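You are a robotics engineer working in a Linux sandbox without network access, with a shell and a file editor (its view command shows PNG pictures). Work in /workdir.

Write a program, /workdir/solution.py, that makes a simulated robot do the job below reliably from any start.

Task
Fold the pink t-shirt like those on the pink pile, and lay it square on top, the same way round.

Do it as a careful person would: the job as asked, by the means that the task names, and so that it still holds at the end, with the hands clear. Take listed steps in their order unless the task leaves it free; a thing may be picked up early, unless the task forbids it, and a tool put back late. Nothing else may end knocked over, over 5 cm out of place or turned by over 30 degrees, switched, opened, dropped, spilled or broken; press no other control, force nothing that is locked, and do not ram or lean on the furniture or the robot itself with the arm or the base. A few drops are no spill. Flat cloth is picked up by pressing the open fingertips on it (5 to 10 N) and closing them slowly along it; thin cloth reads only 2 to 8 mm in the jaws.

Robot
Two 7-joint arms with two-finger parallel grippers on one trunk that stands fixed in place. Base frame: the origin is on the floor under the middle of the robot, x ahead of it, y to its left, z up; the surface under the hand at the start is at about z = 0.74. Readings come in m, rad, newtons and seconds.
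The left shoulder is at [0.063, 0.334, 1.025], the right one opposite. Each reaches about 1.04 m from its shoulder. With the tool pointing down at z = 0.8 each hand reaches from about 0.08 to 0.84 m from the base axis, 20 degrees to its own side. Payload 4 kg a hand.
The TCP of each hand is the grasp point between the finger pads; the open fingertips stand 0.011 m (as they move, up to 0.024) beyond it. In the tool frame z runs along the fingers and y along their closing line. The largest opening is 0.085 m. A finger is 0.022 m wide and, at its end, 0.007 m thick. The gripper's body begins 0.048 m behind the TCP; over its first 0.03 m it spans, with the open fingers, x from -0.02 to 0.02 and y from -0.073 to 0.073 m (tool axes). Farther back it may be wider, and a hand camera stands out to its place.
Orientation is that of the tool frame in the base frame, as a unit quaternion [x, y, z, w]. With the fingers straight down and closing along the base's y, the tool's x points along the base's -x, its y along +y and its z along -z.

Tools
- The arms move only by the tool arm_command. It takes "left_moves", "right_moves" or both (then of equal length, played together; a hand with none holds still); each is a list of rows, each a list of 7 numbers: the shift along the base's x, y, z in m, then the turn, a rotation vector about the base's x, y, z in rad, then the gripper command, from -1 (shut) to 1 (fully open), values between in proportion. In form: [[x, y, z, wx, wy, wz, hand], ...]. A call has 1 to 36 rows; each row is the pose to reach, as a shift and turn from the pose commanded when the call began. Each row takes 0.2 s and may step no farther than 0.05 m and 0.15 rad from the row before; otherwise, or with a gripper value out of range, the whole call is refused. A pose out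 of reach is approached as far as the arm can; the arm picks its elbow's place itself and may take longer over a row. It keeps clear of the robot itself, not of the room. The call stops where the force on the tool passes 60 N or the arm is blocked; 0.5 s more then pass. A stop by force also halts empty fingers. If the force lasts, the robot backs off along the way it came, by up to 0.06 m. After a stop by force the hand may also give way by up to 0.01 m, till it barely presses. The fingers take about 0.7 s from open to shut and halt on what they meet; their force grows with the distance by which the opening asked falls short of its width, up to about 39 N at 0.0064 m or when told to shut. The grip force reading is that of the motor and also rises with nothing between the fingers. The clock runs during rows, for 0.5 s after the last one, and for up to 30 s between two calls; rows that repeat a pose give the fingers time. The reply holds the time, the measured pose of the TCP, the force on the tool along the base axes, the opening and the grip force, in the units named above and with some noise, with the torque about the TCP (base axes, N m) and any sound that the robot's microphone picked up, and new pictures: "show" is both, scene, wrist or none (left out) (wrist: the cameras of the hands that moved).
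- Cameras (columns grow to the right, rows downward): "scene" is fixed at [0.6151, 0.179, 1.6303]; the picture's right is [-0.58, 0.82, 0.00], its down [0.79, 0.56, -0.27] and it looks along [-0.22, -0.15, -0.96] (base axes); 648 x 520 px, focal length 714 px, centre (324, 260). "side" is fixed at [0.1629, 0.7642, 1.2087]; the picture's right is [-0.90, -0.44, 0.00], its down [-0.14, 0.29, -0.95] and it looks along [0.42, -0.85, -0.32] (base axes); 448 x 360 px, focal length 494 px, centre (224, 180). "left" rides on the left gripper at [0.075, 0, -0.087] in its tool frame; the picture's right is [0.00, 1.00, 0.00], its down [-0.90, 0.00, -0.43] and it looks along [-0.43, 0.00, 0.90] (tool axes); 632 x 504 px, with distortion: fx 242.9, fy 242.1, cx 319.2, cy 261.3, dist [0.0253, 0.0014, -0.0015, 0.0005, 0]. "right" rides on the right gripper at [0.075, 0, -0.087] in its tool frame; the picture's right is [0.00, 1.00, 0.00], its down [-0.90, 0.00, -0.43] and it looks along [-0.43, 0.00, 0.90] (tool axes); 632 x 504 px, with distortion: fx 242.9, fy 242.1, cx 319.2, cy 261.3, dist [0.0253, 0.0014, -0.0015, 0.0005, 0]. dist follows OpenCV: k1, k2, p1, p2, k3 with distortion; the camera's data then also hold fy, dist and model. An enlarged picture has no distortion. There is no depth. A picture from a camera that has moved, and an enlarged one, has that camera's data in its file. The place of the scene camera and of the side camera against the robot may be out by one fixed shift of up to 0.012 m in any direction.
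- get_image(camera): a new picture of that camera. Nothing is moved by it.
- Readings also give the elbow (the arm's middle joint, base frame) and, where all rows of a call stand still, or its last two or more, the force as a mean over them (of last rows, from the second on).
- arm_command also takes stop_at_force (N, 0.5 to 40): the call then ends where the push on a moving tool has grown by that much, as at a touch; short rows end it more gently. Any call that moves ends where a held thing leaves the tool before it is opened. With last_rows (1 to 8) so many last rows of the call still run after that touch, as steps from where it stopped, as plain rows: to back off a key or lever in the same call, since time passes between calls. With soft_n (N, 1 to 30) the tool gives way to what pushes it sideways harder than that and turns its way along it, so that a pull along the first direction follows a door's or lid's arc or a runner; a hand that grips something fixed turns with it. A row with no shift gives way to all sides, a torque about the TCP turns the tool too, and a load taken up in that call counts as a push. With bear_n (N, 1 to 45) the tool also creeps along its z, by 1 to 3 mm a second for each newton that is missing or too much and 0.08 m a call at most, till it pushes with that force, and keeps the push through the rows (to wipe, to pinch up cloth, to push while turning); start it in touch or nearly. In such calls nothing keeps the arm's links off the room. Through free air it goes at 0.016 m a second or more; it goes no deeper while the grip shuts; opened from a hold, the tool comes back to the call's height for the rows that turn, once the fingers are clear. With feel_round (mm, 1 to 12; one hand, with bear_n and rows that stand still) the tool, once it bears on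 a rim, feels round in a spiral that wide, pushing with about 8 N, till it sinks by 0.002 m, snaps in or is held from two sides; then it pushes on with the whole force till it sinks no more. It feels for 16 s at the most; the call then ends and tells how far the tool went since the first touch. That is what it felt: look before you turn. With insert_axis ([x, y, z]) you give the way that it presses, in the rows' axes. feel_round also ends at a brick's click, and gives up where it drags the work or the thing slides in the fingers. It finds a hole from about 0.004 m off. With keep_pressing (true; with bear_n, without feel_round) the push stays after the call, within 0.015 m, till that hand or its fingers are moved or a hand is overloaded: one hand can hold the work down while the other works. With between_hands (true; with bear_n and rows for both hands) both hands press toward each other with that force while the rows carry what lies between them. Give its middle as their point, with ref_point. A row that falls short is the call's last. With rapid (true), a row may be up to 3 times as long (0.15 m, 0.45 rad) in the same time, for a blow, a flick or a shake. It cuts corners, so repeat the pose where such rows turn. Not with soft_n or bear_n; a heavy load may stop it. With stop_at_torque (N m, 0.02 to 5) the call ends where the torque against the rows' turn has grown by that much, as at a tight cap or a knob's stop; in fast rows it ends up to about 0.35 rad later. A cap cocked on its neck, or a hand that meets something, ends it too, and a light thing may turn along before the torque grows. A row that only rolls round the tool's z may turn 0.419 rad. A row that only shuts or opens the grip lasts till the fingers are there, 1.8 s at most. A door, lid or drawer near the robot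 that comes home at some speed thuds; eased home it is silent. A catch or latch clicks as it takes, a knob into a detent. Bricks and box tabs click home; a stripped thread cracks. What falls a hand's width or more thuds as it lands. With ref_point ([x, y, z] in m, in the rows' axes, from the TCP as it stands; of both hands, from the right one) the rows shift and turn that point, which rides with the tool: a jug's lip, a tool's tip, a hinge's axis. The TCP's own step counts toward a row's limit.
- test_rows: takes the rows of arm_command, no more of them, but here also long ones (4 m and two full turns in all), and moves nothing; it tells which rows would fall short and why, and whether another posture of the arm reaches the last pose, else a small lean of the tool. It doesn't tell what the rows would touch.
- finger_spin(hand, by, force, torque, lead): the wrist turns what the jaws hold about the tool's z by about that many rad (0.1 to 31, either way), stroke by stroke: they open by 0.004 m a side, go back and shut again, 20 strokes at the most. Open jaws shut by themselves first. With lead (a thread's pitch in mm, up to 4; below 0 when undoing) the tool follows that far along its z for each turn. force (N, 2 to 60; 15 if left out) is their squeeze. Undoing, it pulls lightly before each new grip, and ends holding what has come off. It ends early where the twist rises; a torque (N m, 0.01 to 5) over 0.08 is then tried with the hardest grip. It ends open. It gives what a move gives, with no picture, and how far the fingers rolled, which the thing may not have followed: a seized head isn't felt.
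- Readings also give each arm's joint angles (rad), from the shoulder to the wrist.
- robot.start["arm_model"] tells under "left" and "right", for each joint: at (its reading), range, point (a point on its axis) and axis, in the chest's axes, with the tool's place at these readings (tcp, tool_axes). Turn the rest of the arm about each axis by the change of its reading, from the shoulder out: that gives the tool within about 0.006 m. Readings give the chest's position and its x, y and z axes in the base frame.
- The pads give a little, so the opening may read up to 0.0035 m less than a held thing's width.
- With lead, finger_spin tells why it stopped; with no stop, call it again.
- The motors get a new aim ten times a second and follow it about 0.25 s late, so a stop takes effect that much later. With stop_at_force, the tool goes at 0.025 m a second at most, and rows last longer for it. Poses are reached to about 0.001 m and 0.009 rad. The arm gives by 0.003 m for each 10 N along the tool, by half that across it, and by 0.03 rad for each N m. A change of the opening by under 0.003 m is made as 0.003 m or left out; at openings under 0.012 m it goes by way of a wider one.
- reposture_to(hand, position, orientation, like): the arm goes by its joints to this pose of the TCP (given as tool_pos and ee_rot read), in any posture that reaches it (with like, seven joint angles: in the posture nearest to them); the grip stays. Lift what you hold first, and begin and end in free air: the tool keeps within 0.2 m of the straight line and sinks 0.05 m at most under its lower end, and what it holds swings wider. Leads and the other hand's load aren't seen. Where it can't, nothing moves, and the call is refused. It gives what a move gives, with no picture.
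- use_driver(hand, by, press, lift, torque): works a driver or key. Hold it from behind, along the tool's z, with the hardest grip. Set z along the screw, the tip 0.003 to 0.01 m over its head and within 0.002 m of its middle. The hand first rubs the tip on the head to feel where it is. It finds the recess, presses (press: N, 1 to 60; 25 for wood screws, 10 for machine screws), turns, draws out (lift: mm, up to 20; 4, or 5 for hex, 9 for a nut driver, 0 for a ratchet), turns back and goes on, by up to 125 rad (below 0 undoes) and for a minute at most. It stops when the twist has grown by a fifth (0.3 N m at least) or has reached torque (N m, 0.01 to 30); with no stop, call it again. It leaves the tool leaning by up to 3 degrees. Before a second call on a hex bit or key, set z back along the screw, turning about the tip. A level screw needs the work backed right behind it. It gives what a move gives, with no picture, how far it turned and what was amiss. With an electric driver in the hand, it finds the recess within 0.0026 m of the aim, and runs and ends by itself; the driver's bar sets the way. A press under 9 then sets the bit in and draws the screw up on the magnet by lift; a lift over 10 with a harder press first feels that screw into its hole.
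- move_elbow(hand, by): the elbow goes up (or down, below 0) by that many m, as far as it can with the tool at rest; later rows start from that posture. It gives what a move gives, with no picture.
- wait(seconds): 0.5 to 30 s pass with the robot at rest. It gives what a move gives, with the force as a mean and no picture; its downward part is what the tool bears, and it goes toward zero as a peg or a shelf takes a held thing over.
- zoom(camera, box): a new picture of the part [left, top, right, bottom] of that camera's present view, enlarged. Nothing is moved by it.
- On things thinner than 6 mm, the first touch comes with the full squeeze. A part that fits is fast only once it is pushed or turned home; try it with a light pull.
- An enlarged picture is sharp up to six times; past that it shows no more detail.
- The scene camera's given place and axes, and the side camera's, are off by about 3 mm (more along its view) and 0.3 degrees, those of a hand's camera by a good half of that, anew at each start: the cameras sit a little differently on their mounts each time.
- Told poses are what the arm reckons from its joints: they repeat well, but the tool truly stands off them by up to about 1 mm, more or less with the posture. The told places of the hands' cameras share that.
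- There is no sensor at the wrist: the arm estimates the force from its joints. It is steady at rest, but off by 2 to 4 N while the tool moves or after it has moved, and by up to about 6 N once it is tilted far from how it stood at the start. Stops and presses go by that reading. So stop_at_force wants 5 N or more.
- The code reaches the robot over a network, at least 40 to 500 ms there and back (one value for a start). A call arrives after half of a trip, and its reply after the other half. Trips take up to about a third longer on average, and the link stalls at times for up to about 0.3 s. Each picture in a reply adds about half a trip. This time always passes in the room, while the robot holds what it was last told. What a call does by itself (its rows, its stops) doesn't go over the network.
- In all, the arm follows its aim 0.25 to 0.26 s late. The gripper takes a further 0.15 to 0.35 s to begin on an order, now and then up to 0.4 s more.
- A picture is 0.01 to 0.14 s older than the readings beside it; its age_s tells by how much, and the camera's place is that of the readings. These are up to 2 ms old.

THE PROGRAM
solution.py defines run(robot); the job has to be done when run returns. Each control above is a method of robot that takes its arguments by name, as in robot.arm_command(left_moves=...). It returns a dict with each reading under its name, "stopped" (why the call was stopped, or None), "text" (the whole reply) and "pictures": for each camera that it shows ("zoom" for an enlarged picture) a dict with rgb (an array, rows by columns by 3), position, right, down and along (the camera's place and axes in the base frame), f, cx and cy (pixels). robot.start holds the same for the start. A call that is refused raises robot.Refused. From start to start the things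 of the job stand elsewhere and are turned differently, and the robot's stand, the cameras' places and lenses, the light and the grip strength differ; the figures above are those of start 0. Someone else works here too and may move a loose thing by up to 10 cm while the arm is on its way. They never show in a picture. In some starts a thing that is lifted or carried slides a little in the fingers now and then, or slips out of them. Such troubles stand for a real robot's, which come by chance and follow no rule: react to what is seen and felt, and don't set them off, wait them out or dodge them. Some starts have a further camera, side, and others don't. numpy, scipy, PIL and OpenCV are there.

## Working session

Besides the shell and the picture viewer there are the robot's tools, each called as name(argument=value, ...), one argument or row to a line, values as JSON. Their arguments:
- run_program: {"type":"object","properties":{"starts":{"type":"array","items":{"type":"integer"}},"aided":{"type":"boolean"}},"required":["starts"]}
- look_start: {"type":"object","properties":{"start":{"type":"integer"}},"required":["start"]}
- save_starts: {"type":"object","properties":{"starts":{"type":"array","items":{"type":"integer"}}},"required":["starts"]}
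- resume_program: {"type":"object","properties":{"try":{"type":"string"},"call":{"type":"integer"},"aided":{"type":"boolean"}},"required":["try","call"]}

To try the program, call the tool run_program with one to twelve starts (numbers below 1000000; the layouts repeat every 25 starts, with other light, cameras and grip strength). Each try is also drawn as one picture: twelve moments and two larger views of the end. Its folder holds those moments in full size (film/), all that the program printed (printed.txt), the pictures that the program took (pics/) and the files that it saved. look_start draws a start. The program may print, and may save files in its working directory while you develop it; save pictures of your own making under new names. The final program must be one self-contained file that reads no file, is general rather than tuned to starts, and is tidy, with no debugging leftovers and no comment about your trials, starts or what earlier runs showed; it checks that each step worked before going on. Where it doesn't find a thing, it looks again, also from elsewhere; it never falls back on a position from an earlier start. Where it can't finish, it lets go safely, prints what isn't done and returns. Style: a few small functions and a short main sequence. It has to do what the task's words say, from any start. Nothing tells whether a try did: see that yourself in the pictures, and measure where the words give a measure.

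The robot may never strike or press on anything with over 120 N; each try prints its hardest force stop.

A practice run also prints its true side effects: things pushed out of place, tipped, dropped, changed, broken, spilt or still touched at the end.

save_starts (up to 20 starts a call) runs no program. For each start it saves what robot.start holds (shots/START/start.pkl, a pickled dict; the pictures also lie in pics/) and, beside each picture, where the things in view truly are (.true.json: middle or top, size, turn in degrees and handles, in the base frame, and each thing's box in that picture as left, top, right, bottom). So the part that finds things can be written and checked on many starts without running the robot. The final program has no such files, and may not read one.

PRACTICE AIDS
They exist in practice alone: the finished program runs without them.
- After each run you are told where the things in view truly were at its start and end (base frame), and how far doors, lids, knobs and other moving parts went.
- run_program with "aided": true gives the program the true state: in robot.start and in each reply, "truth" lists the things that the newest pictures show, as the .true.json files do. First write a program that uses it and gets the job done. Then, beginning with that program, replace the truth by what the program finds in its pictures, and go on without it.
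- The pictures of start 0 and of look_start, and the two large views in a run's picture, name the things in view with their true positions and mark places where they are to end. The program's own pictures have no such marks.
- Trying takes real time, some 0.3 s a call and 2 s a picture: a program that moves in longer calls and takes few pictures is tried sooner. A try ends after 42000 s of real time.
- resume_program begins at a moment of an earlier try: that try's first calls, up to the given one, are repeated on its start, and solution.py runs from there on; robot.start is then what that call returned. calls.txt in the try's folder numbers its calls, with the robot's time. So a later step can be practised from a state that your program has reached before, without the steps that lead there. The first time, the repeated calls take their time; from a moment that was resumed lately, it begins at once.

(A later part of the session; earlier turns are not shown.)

```bash
cd /workdir && cat dev/p_task.py
```

```text
# ---------------------------------------------------------------- the job

OUTLINE, SHOULDERS, HEM = both_halves(PATTERN), both_halves(PATTERN[:8]), PATTERN[9] * [(1, 1), (-1, 1)]
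LENGTH = -PATTERN[-1, 1]
TRAIL, PULL = 1.7, 0.12


def views_of(target, height=0.36):
    """A view pose for each hand, on its own side of the target and with its camera toward the other."""
    for apart in np.arange(0.18, 0.5, 0.04):
        poses = {hand: view_pose(hand, target + (0, SIDE[hand] * apart), height, -SIDE[hand] * np.pi / 2)
                 for hand in HANDS}
        if gaps_between(*(arm_shape(hand, pose)[1] for hand, pose in poses.items()))[0, 0] > 0.06:
            break
    return poses


def nearer_hand(point):
    return min(HANDS, key=lambda hand: distance(hand, point))


def share(one, other):
    """Which hands take two points with the least stretch."""
    return min((HANDS, HANDS[::-1]), key=lambda hands: distance(hands[0], one) ** 4 + distance(hands[1], other) ** 4)


def strain(hand, point, easy=0.68):
    far = distance(hand, point)
    return 10 * (np.maximum(0, far - easy) ** 2 + np.maximum(0, 0.36 - far) ** 2)


def direction(frame, way):
    return unit(placed(frame, way) - frame[:2])


def turned(vector, by):
    return np.linalg.norm(vector) * heading(angle(vector) + by)


def folded_outline(sides):
    """The t-shirt's outline with these of its sides folded in."""
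    halves = {side: PATTERN for side in (-1, 1)}
    for side in sides:
        shoulder, hem = V['shoulder'][side] + 0.003, V['hem'][side] + 0.003
        halves[side] = np.vstack([PATTERN[:4], (shoulder, np.interp(shoulder, *PATTERN[:7].T)), (hem, -LENGTH), PATTERN[-1]])
    return np.vstack([halves[-1][::-1] * (-1, 1), halves[1]])


class Job:
    def __init__(self, robot):
        self.arms = Arms(robot)
        self.pile = self.home = self.table = self.view = self.shirt = None
        self.on_pile, self.last_held = False, []

    # Looking

    def look_down(self, hand, target, height):
        """One hand's picture of a target, with the other hand out of the way."""
        return self.arms.pictures({hand: view_pose(hand, target, height), OTHER[hand]: rest_pose(OTHER[hand])})[0]

    def survey(self, shift):
        """Find the table, the pile and the t-shirt."""
        pictures = []
        for x, y, height in ((0.5, 0.3, 0.48), (0.78, 0.35, 0.45)):
            pictures += self.arms.pictures({h: view_pose(h, np.array([x, y * SIDE[h] + shift]), height) for h in HANDS})
        if self.pile is None:
            self.table = find_table(pictures)
            rough = find_folded(View(pictures, TABLE + 0.03))
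            close, patch = self.look_down(nearer_hand(rough), rough[:2], 0.3), polygon(placed(rough, rectangle(FOLDED)))
            aside = max(pictures, key=lambda p: from_above(p, TABLE)[1][patch].min()
                        * min(0.25, np.linalg.norm((p['position'] - close['position'])[:2])))
            top = height_of_print([close, aside], rough)
            self.pile = np.array([*find_folded(View([close], top)), top])
            log('pile', self.pile, 'table', cells_of(self.table).min(axis=0), cells_of(self.table).max(axis=0))
        self.make_out(pictures)
        self.piece_together([self.look_down('left', cells_of(self.shirt).mean(axis=0), 0.4)])

    def find_pile(self):
        """Look at the pile anew, if need be from elsewhere."""
        for shift, height in (((0, 0), 0.3), ((0.05, -0.05), 0.4), ((-0.05, 0.05), 0.4)):
            view = View([self.look_down(nearer_hand(self.pile), self.pile[:2] + shift, height)], self.pile[3])
            view.cloth &= polygon(placed(self.pile, rectangle(FOLDED + 0.24)))
            with contextlib.suppress(Setback):
                self.pile[:3] = find_folded(view)
                log('pile', self.pile)
                return
        raise Setback('the pile is not in sight')

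    def make_out(self, pictures, z=TABLE + 0.005):
        """Tell the t-shirt from the pile, which is looked for again if the pictures show table in its place."""
        top = View(pictures, self.pile[3])
        if area(polygon(placed(self.pile, rectangle(FOLDED - 0.03))) & top.seen & ~top.cloth) > 0.002:
            with contextlib.suppress(Setback):
                self.find_pile()
        self.view = View(pictures, z, self.pile)
        self.shirt = largest(self.view.cloth & (depth_in(self.table) > -0.08))
        if area(self.shirt) < 0.003:
            raise Setback('the t-shirt is not in sight')

    def piece_together(self, pictures, z=TABLE + 0.005):
        """Make out the t-shirt, with more pictures from elsewhere while part of it is out of sight."""
        for _ in range(3):
            self.make_out(pictures, z)
            cut = (self.shirt & ndimage.binary_dilation(~self.view.seen, iterations=2)
                   & ~polygon(placed(self.pile, rectangle(FOLDED + 0.16))))
            if not cut.any():
                return
            pictures = pictures + self.arms.pictures(views_of(cells_of(largest(cut)).mean(axis=0)))

    def look(self, target, height=0.36, z=TABLE + 0.005):
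        self.piece_together(self.arms.pictures(views_of(target, height)), z)

    def room(self):
        """For each cell, the distance to the table's edge or to the pile."""
        return depth_in(self.table & ~polygon(placed(self.pile, rectangle(FOLDED + 0.04))))

    def middle_of_work(self):
        """The free place on the table that is most convenient for both hands."""
        spots = np.array([(x, y) for x in np.arange(0.5, 0.7, 0.02) for y in np.arange(-0.4, 0.45, 0.02)])
        cramped = np.maximum(0, 0.25 - lookup(self.room(), spots)) + np.maximum(0, -lookup(depth_in(self.table), spots + (0, 0.4)))
        return spots[np.argmin(10 * cramped + np.linalg.norm(spots - (0.55, 0.05), axis=1))]

    # Spreading

    def hold(self, points, turn=0.0, lean=(0, 0)):
        """Poses that hold the cloth at these points, the hands turned by an angle from how they stand."""
        return choose({hand: hold_options(hand, point, self.arms.pose[hand][3] + turn, lean)
                       for hand, point in points.items()})

    def hang_and_lay(self, ends, way, turn, hanging, drag):
        """Lift the cloth till it hangs, turn it, and draw it down along a heading till the hands are at their ends."""
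        now, final = np.mean([self.arms.pose[hand][:3] for hand in HANDS], axis=0), np.mean(list(ends.values()), axis=0)
        begin, top = final - heading(way) * (hanging + drag), TABLE + hanging + 0.03

        def at(middle, z, part=1.0):
            return self.hold({hand: np.array([*(middle + turned(end - final, turn * (part - 1))), z])
                              for hand, end in ends.items()}, turn * part)

        rising = [at(now[:2] + (begin - now[:2]) * part ** 2, now[2] + (top + 0.03 - now[2]) * min(1, 1.4 * part), part)
                  for part in (0.3, 0.65, 1)]
        laying = [at(begin + (final - begin) * part, TABLE + (top - TABLE) * height + 0.012)
                  for part, height in ((0.25, 0.76), (0.6, 0.36), (0.9, 0.04), (1, 0))]
        self.arms.carry(*rising, speed=0.35, pause=1)
        self.arms.carry(*laying)
        self.arms.release()

    def trail(self, middle, turn):
        """Hang the t-shirt from the left hand, trail it over the table, and take its lowest point with the right."""
        arms, way, begin = self.arms, heading(TRAIL), middle + (0.05, -0.15)
        arms.carry({'left': shifted(arms.pose['left'], 0.1 * UP)},
                   self.hold({'left': np.array([*begin, TABLE + 0.55])}, turn), speed=0.4)
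        end = np.array([*(begin + 0.58 * way), TABLE + 0.13])
        arms.carry({**self.hold({'left': end}), 'right': view_pose('right', begin + 0.15 * way, 0.4)})
        strip = largest(View([arms.robot.get_image(camera='right')['pictures']['right']], pile=self.pile).cloth)
        if area(strip) < 0.003:
            raise Setback('the end of the hanging t-shirt is not in sight')
        cells = cells_of(strip)
        tip = cells[np.argmin(cells @ way)]
        inward = unit(cells[np.linalg.norm(cells - tip, axis=1) < 0.04].mean(axis=0) - tip)
        log('far end', tip, inward)
        arms.pinch({'right': choose({'right': pinch_options('right', tip + 0.02 * inward, angle(inward)),
                                     'left': [(0, arms.pose['left'])]})['right']}, inward)

    def lay_across(self, middle):
        """Draw the cloth out between both hands, short of taut, and lay it down toward the robot."""
        arms = self.arms
        line = (arms.pose['left'] - arms.pose['right'])[:3]
        gap = min(np.linalg.norm(line), 0.47)
        points = {h: np.array([middle[0] + 0.1, middle[1] + SIDE[h] * gap / 2, TABLE + 0.3]) for h in HANDS}
        arms.carry({h: shifted(arms.pose[h], 0.06 * UP) for h in HANDS},
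                   self.hold(points, wrap(np.pi / 2 - angle(line))), speed=0.35)
        if gap < 0.46:
            taut = not arms.move({h: shifted(arms.pose[h], (0, SIDE[h] * (0.47 - gap) / 2, 0)) for h in HANDS},
                                 speed=0.05, stop_at_force=6)
            gap = np.linalg.norm((arms.pose['left'] - arms.pose['right'])[:3]) - 0.03 * taut
        log('gap', gap)
        near = max(0.38, cells_of(self.table)[:, 0].min() + 0.06)
        ends = {h: np.array([near, middle[1] + SIDE[h] * gap / 2]) for h in HANDS}
        self.hang_and_lay(ends, np.pi, 0, 0.3, 0.08)
        self.last_held = list(ends.values())

    def fresh_end(self):
        """An end of the heap that was not held last, and its heading."""
        room = self.room()
        return min(protrusions(self.shirt) + [(cells_of(self.shirt).mean(axis=0), 0.0)], key=lambda found: (
            lookup(room, found[0][None])[0] < 0.025, any(np.linalg.norm(found[0] - held) < 0.09 for held in self.last_held)))

    def left_sleeve(self, frame):
        """The end of the left sleeve of a t-shirt that lies on its back; held by that, it comes to lie on its front."""
        out = direction(frame, (1, -0.3))
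        return farthest(self.shirt, placed(frame, PATTERN[6]), out, 0.25), angle(out)

    def shake_out(self, tip, way):
        """Lay the t-shirt down by one of its ends and the end farthest from that."""
        arms, middle = self.arms, self.middle_of_work()
        tip, turn = tip - 0.016 * heading(way), np.clip(wrap(TRAIL + 1.05 - way), -1, 1)
        log('middle', middle, 'tip', tip, way, turn)
        if distance('left', tip) > 0.88:
            self.fetch(tip, TABLE)
        else:
            arms.go({'right': rest_pose('right')})
            arms.pinch(choose({'left': pinch_options('left', tip, way + np.pi / 2, then=turn)}), -heading(way))
            self.trail(middle, turn)
            self.lay_across(middle)
        self.look(middle)

    def plan_flat(self, points, spots, hanging):
        """The frame in which to lay the t-shirt, so that it has room and all is in reach, and the hands for its spots."""
        room, best = self.room(), (np.inf,)
        edge = np.vstack([spaced(OUTLINE, 0.04)[0], (0, -LENGTH / 2)])
        pairs = np.array([[(0.25 * side, -0.16), (0.16 * side, -0.455)] for side in (-1, 1)]
                         + [[(-0.085, -0.03), (0.085, -0.03)], [(-0.15, -0.46), (0.15, -0.46)]])
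        middles = np.array([(x, y) for x in np.arange(0.42, 0.73, 0.01) for y in np.arange(-0.4, 0.45, 0.02)])
        for way in np.radians(np.arange(-30, 31, 10)):
            frame = np.array([*(heading(way) * LENGTH / 2), way])
            ends, common = placed(frame, spots + (0, PULL)), 0
            for weight, margin, laid in ((30, 0.035, edge), (10, 0.005, edge + (0, PULL))):
                common += weight * np.maximum(0, margin - lookup(room, middles[:, None] + placed(frame, laid)).min(axis=1))
            for one, other in placed(frame, pairs):
                common += np.min([strain(a, middles + one) + strain(b, middles + other) for a, b in (HANDS, HANDS[::-1])], 0)
            for left in (0, 1):
                cost = common.copy()
                for line in (ends[left] - ends[1 - left], points[left] - points[1 - left]):
                    cost += 2 * max(0, abs(wrap(angle(line) - np.pi / 2)) - 1.2)
                for hand, k in zip(HANDS, (left, 1 - left)):
                    begins = middles + ends[k] - heading(way) * (hanging + 0.05)
                    cost += strain(hand, points[k]) + strain(hand, middles + ends[k]) + strain(hand, begins, 0.8)
                    cost += 5 * np.maximum(0, 0.36 - begins[:, 0]) + 20 * np.maximum(0, distance(hand, begins) - 0.97)
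                if cost.min() < best[0]:
                    best = cost.min(), frame + (*middles[np.argmin(cost)], 0), HANDS[::-1] if left else HANDS
        log('plan', *best)
        return best[1:]

    def hang_by_shoulders(self, frame):
        """Hang the t-shirt by its shoulders and lay it on its front, a little beyond the frame that is returned."""
        grip = PATTERN[5] - (0.005, -0.003)
        outward = [direction(frame, (side * 0.5, 0.87)) for side in (-1, 1)]
        points = np.array([edge_near(self.shirt, placed(frame, grip * (side, 1)), out) - 0.008 * out
                           for side, out in zip((-1, 1), outward)])
        spots = (grip - (0.016, 0.005)) * np.array([(-1, 1), (1, 1)])
        hanging = LENGTH + spots[0, 1] - 0.02
        flat, hands = self.plan_flat(points, spots, hanging)
        ends, points = dict(zip(hands, placed(flat, spots + (0, PULL)))), dict(zip(hands, points))
        turn = np.subtract(*(wrap(angle(at['left'] - at['right']) - np.pi / 2) for at in (ends, points)))
        log('shoulder hang', spots[0], 'turn', turn)
        self.arms.pinch(choose({h: pinch_options(h, points[h], angle(out), then=turn) for h, out in zip(hands, outward)}),
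                        -heading(frame[2]))
        self.hang_and_lay(ends, flat[2], turn, hanging, 0.05)
        self.last_held = []
        self.look(placed(flat, (0, PULL - LENGTH / 2)))
        return flat

    def pull_hem(self, flat):
        """Drag the t-shirt by its hem into its frame, which unrolls what is tucked under at the collar."""
        along, outward = heading(flat[2]), [direction(flat, (side, -1)) for side in (1, -1)]
        points = np.array([farthest(self.shirt, corner, out, 0.14) - 0.024 * out
                           for corner, out in zip(placed(flat, HEM + (0, PULL)), outward)])
        log('hem', within(flat, points))
        if np.linalg.norm(points[0] - points[1]) < 0.24:
            return
        pull = max(0.04, (points.mean(axis=0) - placed(flat, (0, 0.017 - LENGTH))) @ along - 0.008)
        points = dict(zip(share(*points), points))
        self.arms.pinch(choose({h: pinch_options(h, point, flat[2]) for h, point in points.items()}), along)
        self.arms.carry(*(self.hold({h: np.array([*(point - by * along), TABLE + z]) for h, point in points.items()})
                          for by, z in ((0.02, 0.02), (pull - 0.015, 0.02), (pull, 0.012))), speed=0.12)
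        self.arms.release()
        self.look(placed(flat, (0, -LENGTH / 2)))

    def spread(self):
        """Hang and lay the t-shirt, each time by the best ends that show, till it lies flat on its front."""
        for _ in range(10):
            frame, error = fit_outline(self.shirt, SHOULDERS)
            whole = fit_outline(self.shirt, OUTLINE, 0.02, frame)[0]
            log('state', frame, error, area(self.shirt), matches(self.shirt, whole, HEM), shows_front(self.view, frame))
            cover = area(self.shirt) / area(polygon(placed(whole, OUTLINE)))
            if error > 0.0075 or cover < 0.54:
                self.shake_out(*self.fresh_end())
            elif shows_front(self.view, frame):
                self.shake_out(*self.left_sleeve(frame))
            elif cover < 0.95 or matches(self.shirt, whole, HEM) < 0.6 or abs(whole[2]) > 0.8:
                self.pull_hem(self.hang_by_shoulders(frame))
            else:
                return whole
        raise Setback('the t-shirt would not lie flat')

    # Folding

    def fold(self, points, creases, way, arc, land, pitch):
        """Take two points of an edge over their creases, which are square to the fold's direction."""
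        def path(grips, behind):
            ways, cost = [], 0
            for part, height in ((0.15, 0.6), (0.5, 1), (0.8, 0.7), (1, 0)):
                options = {}
                for hand, crease in zip(hands, creases):
                    grip = grips[hand]
                    free = (crease - grip[:2]) @ way - behind
                    spot = [*(grip[:2] + (behind + 2 * free) * part * way), TABLE + land + height * max(0, min(arc, 0.8 * free) - land)]
                    options[hand] = hold_options(hand, spot, grip[3], grip[4:6] - way * (pitch + grip[4:6] @ way) * part)
                poses, more = cheapest(options)
                ways, cost = ways + [poses], cost + more / 4
            return ways, cost

        plans = []
        for hands in (HANDS, HANDS[::-1]):
            grips, cost = cheapest({hand: pinch_options(hand, point, angle(way), askew=3) for hand, point in zip(hands, points)})
            plans.append((cost + path(grips, PINCH / 2)[1], grips, hands))
        _, grips, hands = min(plans, key=lambda plan: plan[0])
        self.arms.pinch(grips, way, sweep=True)
        ways = path(self.arms.pose, 0)[0]
        log('fold', *self.arms.pose.values(), *ways[-1].values())
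        self.arms.carry(*ways, speed=0.15)
        self.arms.release()

    def fold_sides(self, frame):
        """Fold each side with its sleeve on to the back, a little farther at the hem; returns the t-shirt's frame."""
        for folded in ((1,), (1, -1)):
            side = folded[-1]
            out, along = direction(frame, (side, 0)), heading(frame[2])
            cuff = farthest(self.shirt, placed(frame, (side * 0.25, -0.16)), out, 0.13)
            sleeve = edge_near(self.shirt, cuff - 0.025 * along, out)
            hem = edge_near(self.shirt, placed(frame, (side * 0.125, -LENGTH)), -along)
            corner, flank = (edge_near(self.shirt, hem + 0.04 * out + up * along, out) for up in (0.025, 0.07))
            log('side', side, within(frame, [cuff, sleeve, hem, corner, flank]))
            creases = placed(frame, (side * V['shoulder'][side], 0)), flank - (HEM[0, 0] - V['hem'][side]) * out
            self.fold([sleeve - 0.005 * out, corner - 0.003 * out], creases, -out, 0.11, 0.018, 0.9)
            self.look(placed(frame, (0, -LENGTH / 2)))
            frame, error = fit_outline(self.shirt, folded_outline(folded), 0.02, frame)
            log('frame', frame, error, *box_around(self.shirt, frame[2]))
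            if error > 0.012:
                raise Setback('a side of the t-shirt did not fold in')
        return frame

    def fold_half(self, frame):
        """Fold the hem up to the collar; returns the direction in which the fold faces."""
        along = heading(frame[2])
        middle = np.mean([edge_near(self.shirt, placed(frame, (side * V['hem'][side], 0.04 - LENGTH)), direction(frame, (side, 0)))
                          for side in (-1, 1)], axis=0) - 0.04 * along
        points = [edge_near(self.shirt, middle + 0.062 * direction(frame, (side, 0)), -along) + 0.008 * along for side in (-1, 1)]
        self.fold(points, placed(frame, [(0, V['crease'] - LENGTH / 2)] * 2), along, 0.15, 0.028, 0.5)
        self.look(placed(frame, (0, -LENGTH / 4)), 0.33, TABLE + 0.015)
        return frame[2] + np.pi

    def packet(self, way):
        """The frame of the folded t-shirt, headed for its fold, and the spots in it to take it by there."""
        packet, size = box_around(self.shirt, way)
        log('packet', packet, size, area(self.shirt) / size.prod())
        if np.abs(size - FOLDED - (0, 0.01)).max() > 0.04:
            raise Setback('the folded t-shirt is not of the size of those on the pile')
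        out = heading(packet[2])
        return packet, within(packet, [edge_near(self.shirt, placed(packet, (across, size[1] / 2)), out) - 0.008 * out
                                       for across in (-V['apart'], V['apart'])])

    # Stacking

    def plan_stack(self, packet, spots):
        """The grips on the fold by which to hang the folded t-shirt, the turn it then needs, and their cost."""
        turn = wrap(self.pile[2] - packet[2])
        grips, cost = cheapest({h: pinch_options(h, p, packet[2], then=turn + azimuth(h, p) - azimuth(h, self.pile), askew=3)
                                for h, p in zip(HANDS, placed(packet, spots))})
        return grips, turn, cost

    def way_to_pile(self, grips, packet, turn, stages):
        """Poses, and their cost, that hang the folded t-shirt up (stage 0), carry it behind the pile (1) and lay it (2)."""
        spots = {hand: within(packet, grip[:2]) * (1, 0) for hand, grip in grips.items()}
        level, hanging = self.pile[3] + 0.03, FOLDED[1] - 0.01
        over = np.mean([grip[:2] for grip in grips.values()], axis=0) - 0.08 * heading(packet[2])
        end, begin = (placed(self.pile, (0, V['end'] - FOLDED[1] / 2 + along)) for along in (0, hanging + 0.025))
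        for stage, pitch in stages:
            frame = np.array([*(np.interp(stage, (-1, 0, 1, 2), track) for track in np.c_[over + 0.08 * heading(packet[2]), over, begin, end]),
                              packet[2] + turn * np.clip(stage, 0, 1)])
            z = np.interp(stage, (-1, 0, 0.25, 1, 1.25, 1.6, 1.9, 2),
                          (TABLE + 0.08, *(level + hanging * np.array([0.91, 1, 1, 0.74, 0.35, 0.06, 0]))))
            points = {hand: np.array([*placed(frame, spot), z]) for hand, spot in spots.items()}
            yield untwisted(grips, points, frame[2] - packet[2], heading(frame[2]), pitch)

    def swing_round(self, packet, spots):
        """Drag the folded t-shirt by its fold through the first part of the turn that it needs."""
        room, plans, hands = self.room(), [], HANDS[::-1]

        def frame_at(turn, nearer, part=1.0):
            pivot = placed(packet, (-0.1 * np.sign(turn), 0))
            middle = pivot + turned(packet[:2] - pivot, turn * part) + nearer * min(1, 2 * part) * heading(packet[2])
            return np.array([*middle, packet[2] + turn * part])

        for turn in (-1.9, -1.6, -1.3, 1.3, 1.6, 1.9):
            grips, first = cheapest({h: pinch_options(h, p, packet[2], then=turn, askew=3) for h, p in zip(hands, placed(packet, spots))})
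            for nearer in (0, 0.06, 0.12):
                end = frame_at(turn, nearer)
                cost = first + nearer + 30 * max(0, 0.03 - lookup(room, placed(end, rectangle(FOLDED))).min())
                cost += cheapest({h: hold_options(h, [*p, TABLE + 0.02], grips[h][3] + turn) for h, p in zip(hands, placed(end, spots))})[1]
                later, rest, more = self.plan_stack(end, spots)
                cost += more + sum(way[1] for way in self.way_to_pile(later, end, rest, ((0, 0), (1, 0), (2, 0.3))))
                plans.append((cost, turn, nearer, grips))
        _, turn, nearer, grips = min(plans, key=lambda plan: plan[0])
        log('swing', turn, nearer, np.round([plan[0] for plan in plans], 1))
        self.arms.pinch(grips, -heading(packet[2]), sweep=True)
        held = {hand: within(packet, self.arms.pose[hand][:2]) for hand in HANDS}
        self.arms.carry(*(self.hold({h: np.array([*placed(frame_at(turn, nearer, part), held[h]), TABLE + z]) for h in HANDS}, turn * part)
                          for part, z in ((0.08, 0.025), (0.25, 0.03), (0.5, 0.03), (0.75, 0.03), (0.92, 0.025), (1, 0.015))), speed=0.15)
        self.arms.release()
        self.look(frame_at(turn, nearer)[:2], 0.33, TABLE + 0.015)
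        return self.packet(packet[2] + turn)

    def push_pile(self, by):
        """Slide the pile sideways, to its left for a positive distance, with the spread fingers of the right hand."""
        arms, way = self.arms, direction(self.pile, (-np.sign(by), 0))

        def at(travel, z=TABLE + 0.006):
            point = self.pile[:2] + way * (travel - FOLDED[0] / 2 - 0.014)
            yaw = azimuth('right', point) + wrap(angle(-way) - azimuth('right', point))
            return choose({'right': [(abs(lean - 0.5 * (by < 0)), np.array([
                *(point - way * 0.013 * np.sin(lean)), z - 0.013 * np.cos(lean) + 0.011 * abs(np.sin(lean)), yaw,
                *(lean * way), OPEN])) for lean in np.arange(-0.6, 1, 0.05)]})

        log('push', by)
        arms.go({'left': rest_pose('left'), **at(-0.03, TABLE + 0.14)})
        if not arms.move(at(-0.03)) or not arms.move(at(abs(by) / 2), at(abs(by)), at(abs(by) - 0.03), speed=0.1):
            raise Setback('the pile would not slide')
        arms.move(at(abs(by) - 0.04, TABLE + 0.14))
        self.pile[:2] += abs(by) * way

    def bring_pile(self):
        """Slide the pile into the left hand's reach, if it is not."""
        by = next((by for by in np.arange(0, 0.4, 0.01) if distance('left', placed(self.pile, (-0.08 - by, 0.15))) < 0.97), 0.3)
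        if by > 0:
            self.find_pile()
            self.home = self.pile[:2].copy()
            self.push_pile(by)
            self.find_pile()

    def return_pile(self):
        if self.home is not None:
            self.push_pile(-within(self.pile, self.home)[0])
            self.home = None
            self.look_down('right', self.pile[:2], 0.33)

    def stack(self, packet, spots):
        """Hang the folded t-shirt by its fold and lay it on the pile, hem down."""
        arms = self.arms
        grips, turn, _ = self.plan_stack(packet, spots)
        arms.pinch(grips, -heading(packet[2]), sweep=True)
        grips = dict(arms.pose)
        log('stack', turn)
        log('grip', *[arms.reply[h + '_grip_width'] for h in HANDS], *[arms.pose[h][3:6] for h in HANDS])

        def carry(*stages, **options):
            ways, costs = zip(*self.way_to_pile(grips, packet, turn, stages))
            log('costs', np.round(costs, 2), 'last', *[ways[-1][h][3:6] for h in HANDS])
            arms.carry(*ways, **options)
            return not arms.short_of(ways[-1], 0.01)

        self.on_pile = True
        carry((-1, 0), *((stage, V['hang'] * stage) for stage in (0, 0.25, 0.5, 0.75, 1)), speed=0.2, pause=2)
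        arms.lift_elbows(HANDS)
        snap(arms.robot)
        if not carry(*((stage, V['lay']) for stage in (1.25, 1.6, 1.9, 2)), speed=0.15):
            arms.lift_elbows(HANDS)
            carry((2, 0), speed=0.15)
        arms.release()

    def check_stack(self):
        """The t-shirt has to lie within the pile's edges, with its print on top and in the middle."""
        self.arms.pictures(views_of(self.pile[:2] + (0, 0.1), 0.36))
        view = View([self.look_down(nearer_hand(self.pile), self.pile[:2], 0.33)], self.pile[3] + 0.02)
        cloth = largest(view.cloth & polygon(placed(self.pile, rectangle(FOLDED + 0.2))))
        if area(view.printed & cloth) < 4e-4:
            raise Setback('the front of the t-shirt does not show on the pile')
        edge, printed = (within(self.pile, cells) for cells in (contour(cloth), cells_of(view.printed & cloth)))
        log('check', edge.min(axis=0), edge.max(axis=0), printed.mean(axis=0), area(cloth), area(view.printed & cloth))

    # Recovering

    def put_down(self):
        """Trail whatever the hands hold on to the free part of the table, and take them clear."""
        arms = self.arms
        holding = [hand for hand in HANDS if arms.holds(hand)]
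        for hand in HANDS:
            if hand not in holding:
                arms.release([hand])
                with contextlib.suppress(Setback):
                    arms.go({hand: rest_pose(hand)})
        if holding:
            now, middle = np.mean([arms.pose[hand][:2] for hand in holding], axis=0), self.middle_of_work()
            spots = (*now, TABLE + 0.4), (*(middle + (0.08, -0.1)), TABLE + 0.4), (*(middle + (-0.05, 0.15)), TABLE + 0.04)
            arms.move(*(self.hold({h: np.array(spot) + (*(arms.pose[h][:2] - now), 0) for h in holding}) for spot in spots))
            self.on_pile, self.last_held = False, [arms.pose[hand][:2] for hand in holding]
            arms.release(holding)

    def fetch(self, point, z):
        """Take the t-shirt by any point to the free part of the table."""
        hand = nearer_hand(point)
        self.arms.go({OTHER[hand]: rest_pose(OTHER[hand])})
        self.arms.pinch(choose({hand: pinch_options(hand, point, azimuth(hand, point) + np.pi / 2, z)}))
        self.put_down()

    def clear_pile(self):
        if self.on_pile:
            self.on_pile = False
            with contextlib.suppress(Setback):
                self.fetch(self.pile[:2], self.pile[3] + 0.005)


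def attempt(job, shift):
    job.return_pile()
    job.clear_pile()
    job.survey(shift)
    way = job.fold_half(job.fold_sides(job.spread()))
    packet = job.packet(way)
    job.bring_pile()
    packet = job.swing_round(*packet)
    job.find_pile()
    job.stack(*packet)
    job.check_stack()
    next_variant()
    job.return_pile()


def run(robot):
    job = Job(robot)
    for shift in (0, 0.1, -0.1):
        try:
            attempt(job, shift)
            print('The t-shirt lies folded on the pile.')
            break
        except Setback as setback:
            print('Setback:', setback)
            log('setback', setback)
            job.put_down()
    else:
        print('Not done: the t-shirt does not lie neatly folded on the pile.')
    job.put_down()
```

```bash
cd /workdir && cat dev/p_debug.py dev/p_var.py; cat dev/end.py; python3 dev/end.py 015 2>&1 | tail -40
```

```text
import time as _time
_T0 = _time.time()
def log(*a):
    with open('log.txt', 'a') as f:
        print(*[np.round(x, 3).tolist() if isinstance(x, (np.ndarray, float, np.floating)) else x for x in a], file=f)
class _Spy:
    def __init__(s, r): s.r, s.start, s.Refused, s.n, s.said = r, r.start, r.Refused, 0, set()
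    def __getattr__(s, name):
        def call(**kw):
            m = kw.get('left_moves') or kw.get('right_moves')
            R = getattr(s.r, name)(**kw); s.n += 1
            if name == 'reposture_to': log('REPOSTURE', R['text'][:600])
            if name == 'arm_command':
                rows = len(kw.get('left_moves') or kw.get('right_moves'))
                log(f"#{s.n} t={R['clock']:.1f} real={_time.time()-_T0:.0f} rows={rows}", *[k for k in kw if 'moves' not in k],
                    *[f"| {h[0]}:{R[h+'_tool_pos']} F{R[h+'_force']} w{R[h+'_grip_width']} e{np.round(R[h+'_elbow'],2).tolist()} q {np.round(R[h+'_joint angles'],1).tolist()}" for h in HANDS if h + '_moves' in kw],
                    'STOP ' + R['stopped'][:130] if R['stopped'] else '', *['NOTE ' + l[:200] for l in R['text'].split('\n') if 'reach' in l or 'sound' in l or 'short' in l or 'slip' in l or 'slid' in l])
            else:
                log(f"#{s.n} {name} {kw}")
                for t in R.get('truth') or []:
                    if 't-shirt' in t.get('name', ''):
                        line = [t['own_corners'], t['neck'], t['lies_open'], t['top_z'], t['corners']] if 'own_corners' in t else [t.get('centre'), t.get('yaw')]
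                        if str(line) not in s.said:
                            s.said.add(str(line)); log('   truth', *line)
            return R
        return call
def snap(robot):
    for camera in ('side', 'scene'):
        if camera in robot.start['pictures'] and hasattr(robot.r, 'zoom'): robot.get_image(camera=camera)
def next_variant():
    global V, _N
    _N += 1
    if _N < REPEAT:
        V = variant(_K, _N); log('variant', _K, V)
        raise Setback('forced redo')
_run = run
def run(robot):
    global V, _K, _N
    _K, _N = IDS.get(robot.start['left_tool_pos'][0], 0), 0
    V = variant(_K, 0); log('variant', _K, V)
    _run(_Spy(robot))
IDS = {0.4891: 0, 0.5042: 1, 0.4931: 2, 0.5338: 3, 0.3743: 4, 0.4823: 5, 0.4836: 6, 0.4319: 7, 0.4306: 8, 0.4651: 9, 0.4804: 10, 0.4671: 11, 0.4195: 12, 0.4987: 13, 0.4521: 14, 0.4237: 15, 0.484: 16, 0.4729: 17, 0.376: 18, 0.4659: 19, 0.4941: 20, 0.5335: 21, 0.4379: 22, 0.5295: 23, 0.4133: 24, 0.4922: 25, 0.5061: 26}
REPEAT = 1
def variant(k, n):
    L = [0, 2, 9, 24, 5, 7, 10, 13, 1, 22, 4, 21]
    i = (L.index(k) if k in L else 1) + 12 * n
    return dict(shoulder={1: 0.090, -1: 0.086}, hem={1: 0.083, -1: 0.077}, crease=0.014, apart=0.07, end=0.024,
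                pitch_cost=0.4, hang=[0.0, 0.5][i % 2], lay=[0.3, 0.6][(i + i // 2) % 2])
"""python3 dev/end.py RUN starts : picture over the pile at the check, with the pile's visible outline"""
from lays import *
run=sys.argv[1]; starts=[int(s) for s in sys.argv[2].split(',')] if len(sys.argv)>2 and sys.argv[2] else None
ims=[]; half=.175; n=385 if len(sys.argv)<4 else int(sys.argv[3])
for s,d in dirs(run,starts):
    L=open(d+'/log.txt').read(); F=[f for g in groups(d) for f in g]
    for m in re.finditer('^check.*',L,re.M):
        k=len(re.findall(r"get_image \{'camera': '(?:left|right)'",L[:m.start()]))
        f=np.array(eval(re.findall(r'^pile (\[[^]]*\])',L[:m.start()],re.M)[-1]))
        p=min((loadpic(x) for x in F[k-2:k]),key=lambda p:np.linalg.norm(p['position'][:2]-f[:2]))
        g=(np.indices((n,n)).transpose(1,2,0)[...,::-1]-n/2)*(1,-1)*2*half/n
        P=np.dstack([placed(f,g),np.full((n,n),0.795)])-p['position']
        X,Y,Z=[P@np.array(p[k]) for k in ('right','down','along')]; X,Y=X/Z,Y/Z; r=1+p['dist'][0]*(X*X+Y*Y)
        im=cv2.remap(p['rgb'],(p['cx']+p['f']*X*r).astype(np.float32),(p['cy']+p['fy']*Y*r).astype(np.float32),cv2.INTER_CUBIC)[:,:,::-1].copy()
        cv2.polylines(im,[np.round(rectangle(np.array([.21,.238]))*n/2/half+n/2).astype(np.int32)],True,(0,255,0),1); label(im,f'{s}'); ims.append(im)
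        t=re.findall(r'truth (\[\[.*?\]\]) (\[.*?\]) ([\d.]+) ([\d.]+) (\[\[.*\]\])',L[:m.start()])
        V=re.findall(r'^variant \d+ (.*)',L[:m.start()],re.M); G=re.findall(r'^grip (\S+ \S+)',L[:m.start()],re.M)
        print(s,*([tuple(v.values()) if isinstance(v,dict) else v for v in eval(V[-1]).values()] if V else ()),'| grip',*G[-1:],'|',m.group(0)[6:])
        if t:
            t=t[-1]; own=np.array(eval(t[0])); 
            print('      top',t[3],'open',t[2],'hem',*[np.round([*within(f,c[:2]),c[2]],3).tolist() for c in own[:2]],'neck',np.round([*within(f,eval(t[1])[:2]),eval(t[1])[2]],3).tolist())
cv2.imwrite('/workdir/tmp/a.png',mont(ims,4 if len(ims)<=12 else 5))
0 (0.09, 0.086) (0.083, 0.077) 0.014 0.07 0.024 0.4 0.0 0.3 | grip 0.006 0.006 | [-0.106, -0.117] [0.099, 0.127] [-0.003, -0.016] 0.045 0.004
      top 0.819 open 0.25 hem [-0.098, 0.094, 0.789] [0.048, 0.118, 0.784] neck [-0.001, 0.112, 0.782]
1 (0.09, 0.086) (0.083, 0.077) 0.014 0.07 0.024 0.4 0.0 0.3 | grip 0.006 0.007 | [-0.106, -0.127] [0.109, 0.124] [0.002, -0.013] 0.047 0.004
      top 0.817 open 0.26 hem [-0.082, 0.111, 0.785] [0.066, 0.075, 0.796] neck [0.004, 0.114, 0.782]
2 (0.09, 0.086) (0.083, 0.077) 0.014 0.07 0.024 0.4 0.5 0.6 | grip 0.005 0.005 | [-0.104, -0.117] [0.113, 0.127] [-0.006, -0.022] 0.046 0.004
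      top 0.817 open 0.26 hem [-0.047, 0.122, 0.806] [0.074, 0.127, 0.788] neck [-0.008, 0.115, 0.8]
4 (0.09, 0.086) (0.083, 0.077) 0.014 0.07 0.024 0.4 0.0 0.6 | grip 0.003 0.006 | [-0.126, -0.112] [0.124, 0.138] [0.021, -0.019] 0.051 0.003
      top 0.819 open 0.3 hem [-0.13, 0.13, 0.742] [0.069, 0.143, 0.788] neck [0.033, 0.117, 0.79]
5 (0.09, 0.086) (0.083, 0.077) 0.014 0.07 0.024 0.4 0.0 0.3 | grip 0.006 0.006 | [-0.114, -0.119] [0.097, 0.131] [-0.016, -0.015] 0.047 0.004
      top 0.815 open 0.26 hem [-0.033, 0.115, 0.787] [0.028, 0.105, 0.786] neck [-0.022, 0.116, 0.789]
7 (0.09, 0.086) (0.083, 0.077) 0.014 0.07 0.024 0.4 0.5 0.6 | grip 0.006 0.007 | [-0.103, -0.118] [0.117, 0.124] [-0.005, -0.017] 0.048 0.003
      top 0.815 open 0.26 hem [-0.063, 0.121, 0.783] [0.048, 0.116, 0.787] neck [0.002, 0.112, 0.789]
9 (0.09, 0.086) (0.083, 0.077) 0.014 0.07 0.024 0.4 0.0 0.6 | grip 0.005 0.006 | [-0.105, -0.117] [0.103, 0.133] [0.003, -0.018] 0.046 0.004
      top 0.823 open 0.25 hem [-0.074, 0.127, 0.781] [0.074, 0.116, 0.795] neck [0.0, 0.122, 0.79]
10 (0.09, 0.086) (0.083, 0.077) 0.014 0.07 0.024 0.4 0.0 0.6 | grip 0.006 0.006 | [-0.126, -0.113] [0.109, 0.134] [-0.002, -0.0] 0.049 0.004
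      top 0.821 open 0.27 hem [-0.091, 0.108, 0.782] [0.076, 0.085, 0.786] neck [0.0, 0.122, 0.772]
13 (0.09, 0.086) (0.083, 0.077) 0.014 0.07 0.024 0.4 0.5 0.3 | grip 0.006 0.006 | [-0.106, -0.125] [0.098, 0.123] [-0.005, -0.032] 0.045 0.004
      top 0.816 open 0.25 hem [-0.058, 0.121, 0.787] [0.043, 0.122, 0.793] neck [-0.007, 0.102, 0.795]
21 (0.09, 0.086) (0.083, 0.077) 0.014 0.07 0.024 0.4 0.5 0.3 | grip 0.006 0.007 | [-0.108, -0.118] [0.1, 0.121] [0.002, -0.011] 0.044 0.003
      top 0.821 open 0.25 hem [-0.073, 0.12, 0.779] [0.048, 0.087, 0.803] neck [0.002, 0.112, 0.782]
22 (0.09, 0.086) (0.083, 0.077) 0.014 0.07 0.024 0.4 0.5 0.6 | grip 0.005 0.008 | [-0.102, -0.113] [0.111, 0.134] [0.01, -0.001] 0.046 0.003
      top 0.816 open 0.27 hem [-0.078, 0.133, 0.775] [0.054, 0.117, 0.787] neck [0.017, 0.123, 0.781]
24 (0.09, 0.086) (0.083, 0.077) 0.014 0.07 0.024 0.4 0.5 0.3 | grip 0.004 0.006 | [-0.1, -0.116] [0.128, 0.128] [0.006, -0.019] 0.048 0.004
      top 0.818 open 0.27 hem [-0.036, 0.129, 0.789] [0.109, 0.109, 0.783] neck [0.008, 0.111, 0.792]
```

View /workdir/tmp/a.png

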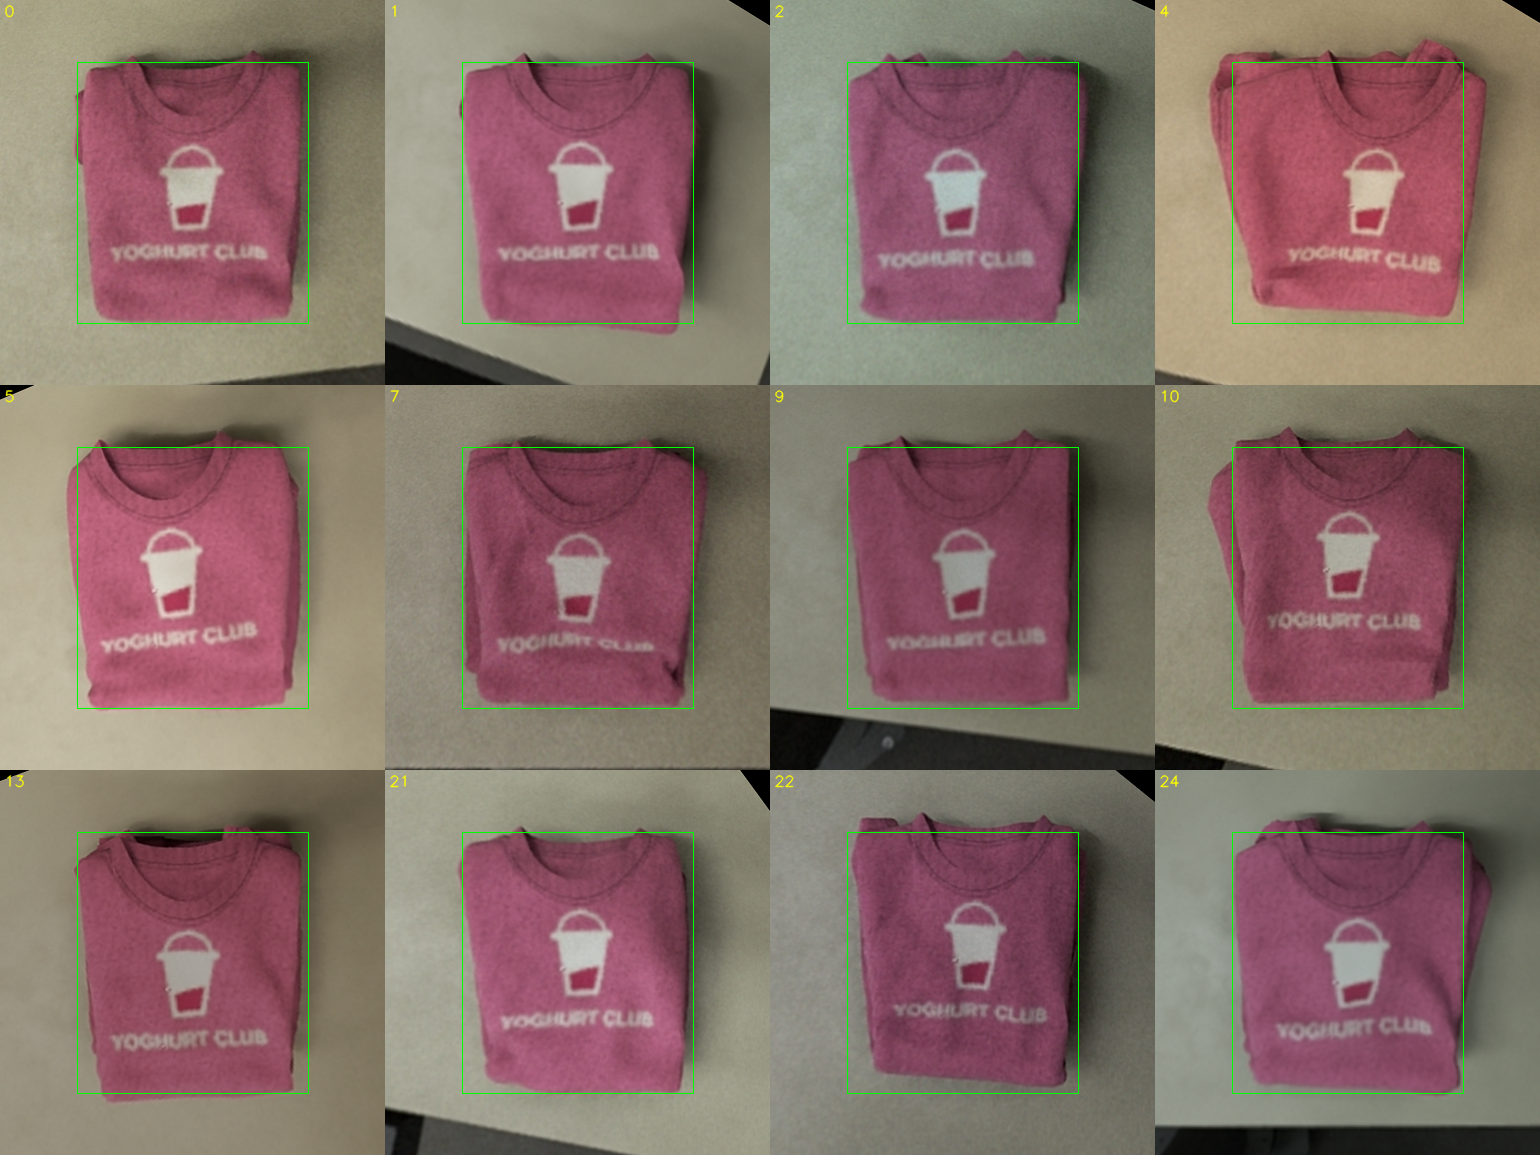

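```bash
cd /workdir && ls runs/015_start0 runs/015_start0/film | head -40; grep -n "STOP\|setback" runs/015_start7/log.txt | cut -c1-500
```

```text
runs/015_start0:
calls.txt
film
film.png
log.txt
pics
printed.txt
solution.py

runs/015_start0/film:
00_0s.png
01_23s.png
02_45s.png
03_57s.png
04_75s.png
05_93s.png
06_116s.png
07_138s.png
08_180s.png
09_201s.png
10_241s.png
11_273s.png
35:#25 t=51.1 real=826 rows=14 | l:[0.4126, 0.3757, 0.7861] F[-0.2, 0.0, -0.7] w0.0039 e[0.28, 0.41, 1.38] q [-0.3, 0.6, -0.2, 2.1, 0.3, 0.5, 0.5] | r:[0.419, -0.0952, 0.8017] F[0.2, 0.9, 1.5] w0.0023 e[0.24, -0.16, 1.36] q [0.8, 0.6, 0.3, 1.9, -0.3, 0.6, -0.3] STOP stopped in row 14 (right hand): the force on the tool passed its limit at 60 N (the readings are from after the stop); the command
36:setback the t-shirt slipped or caught on the way
```

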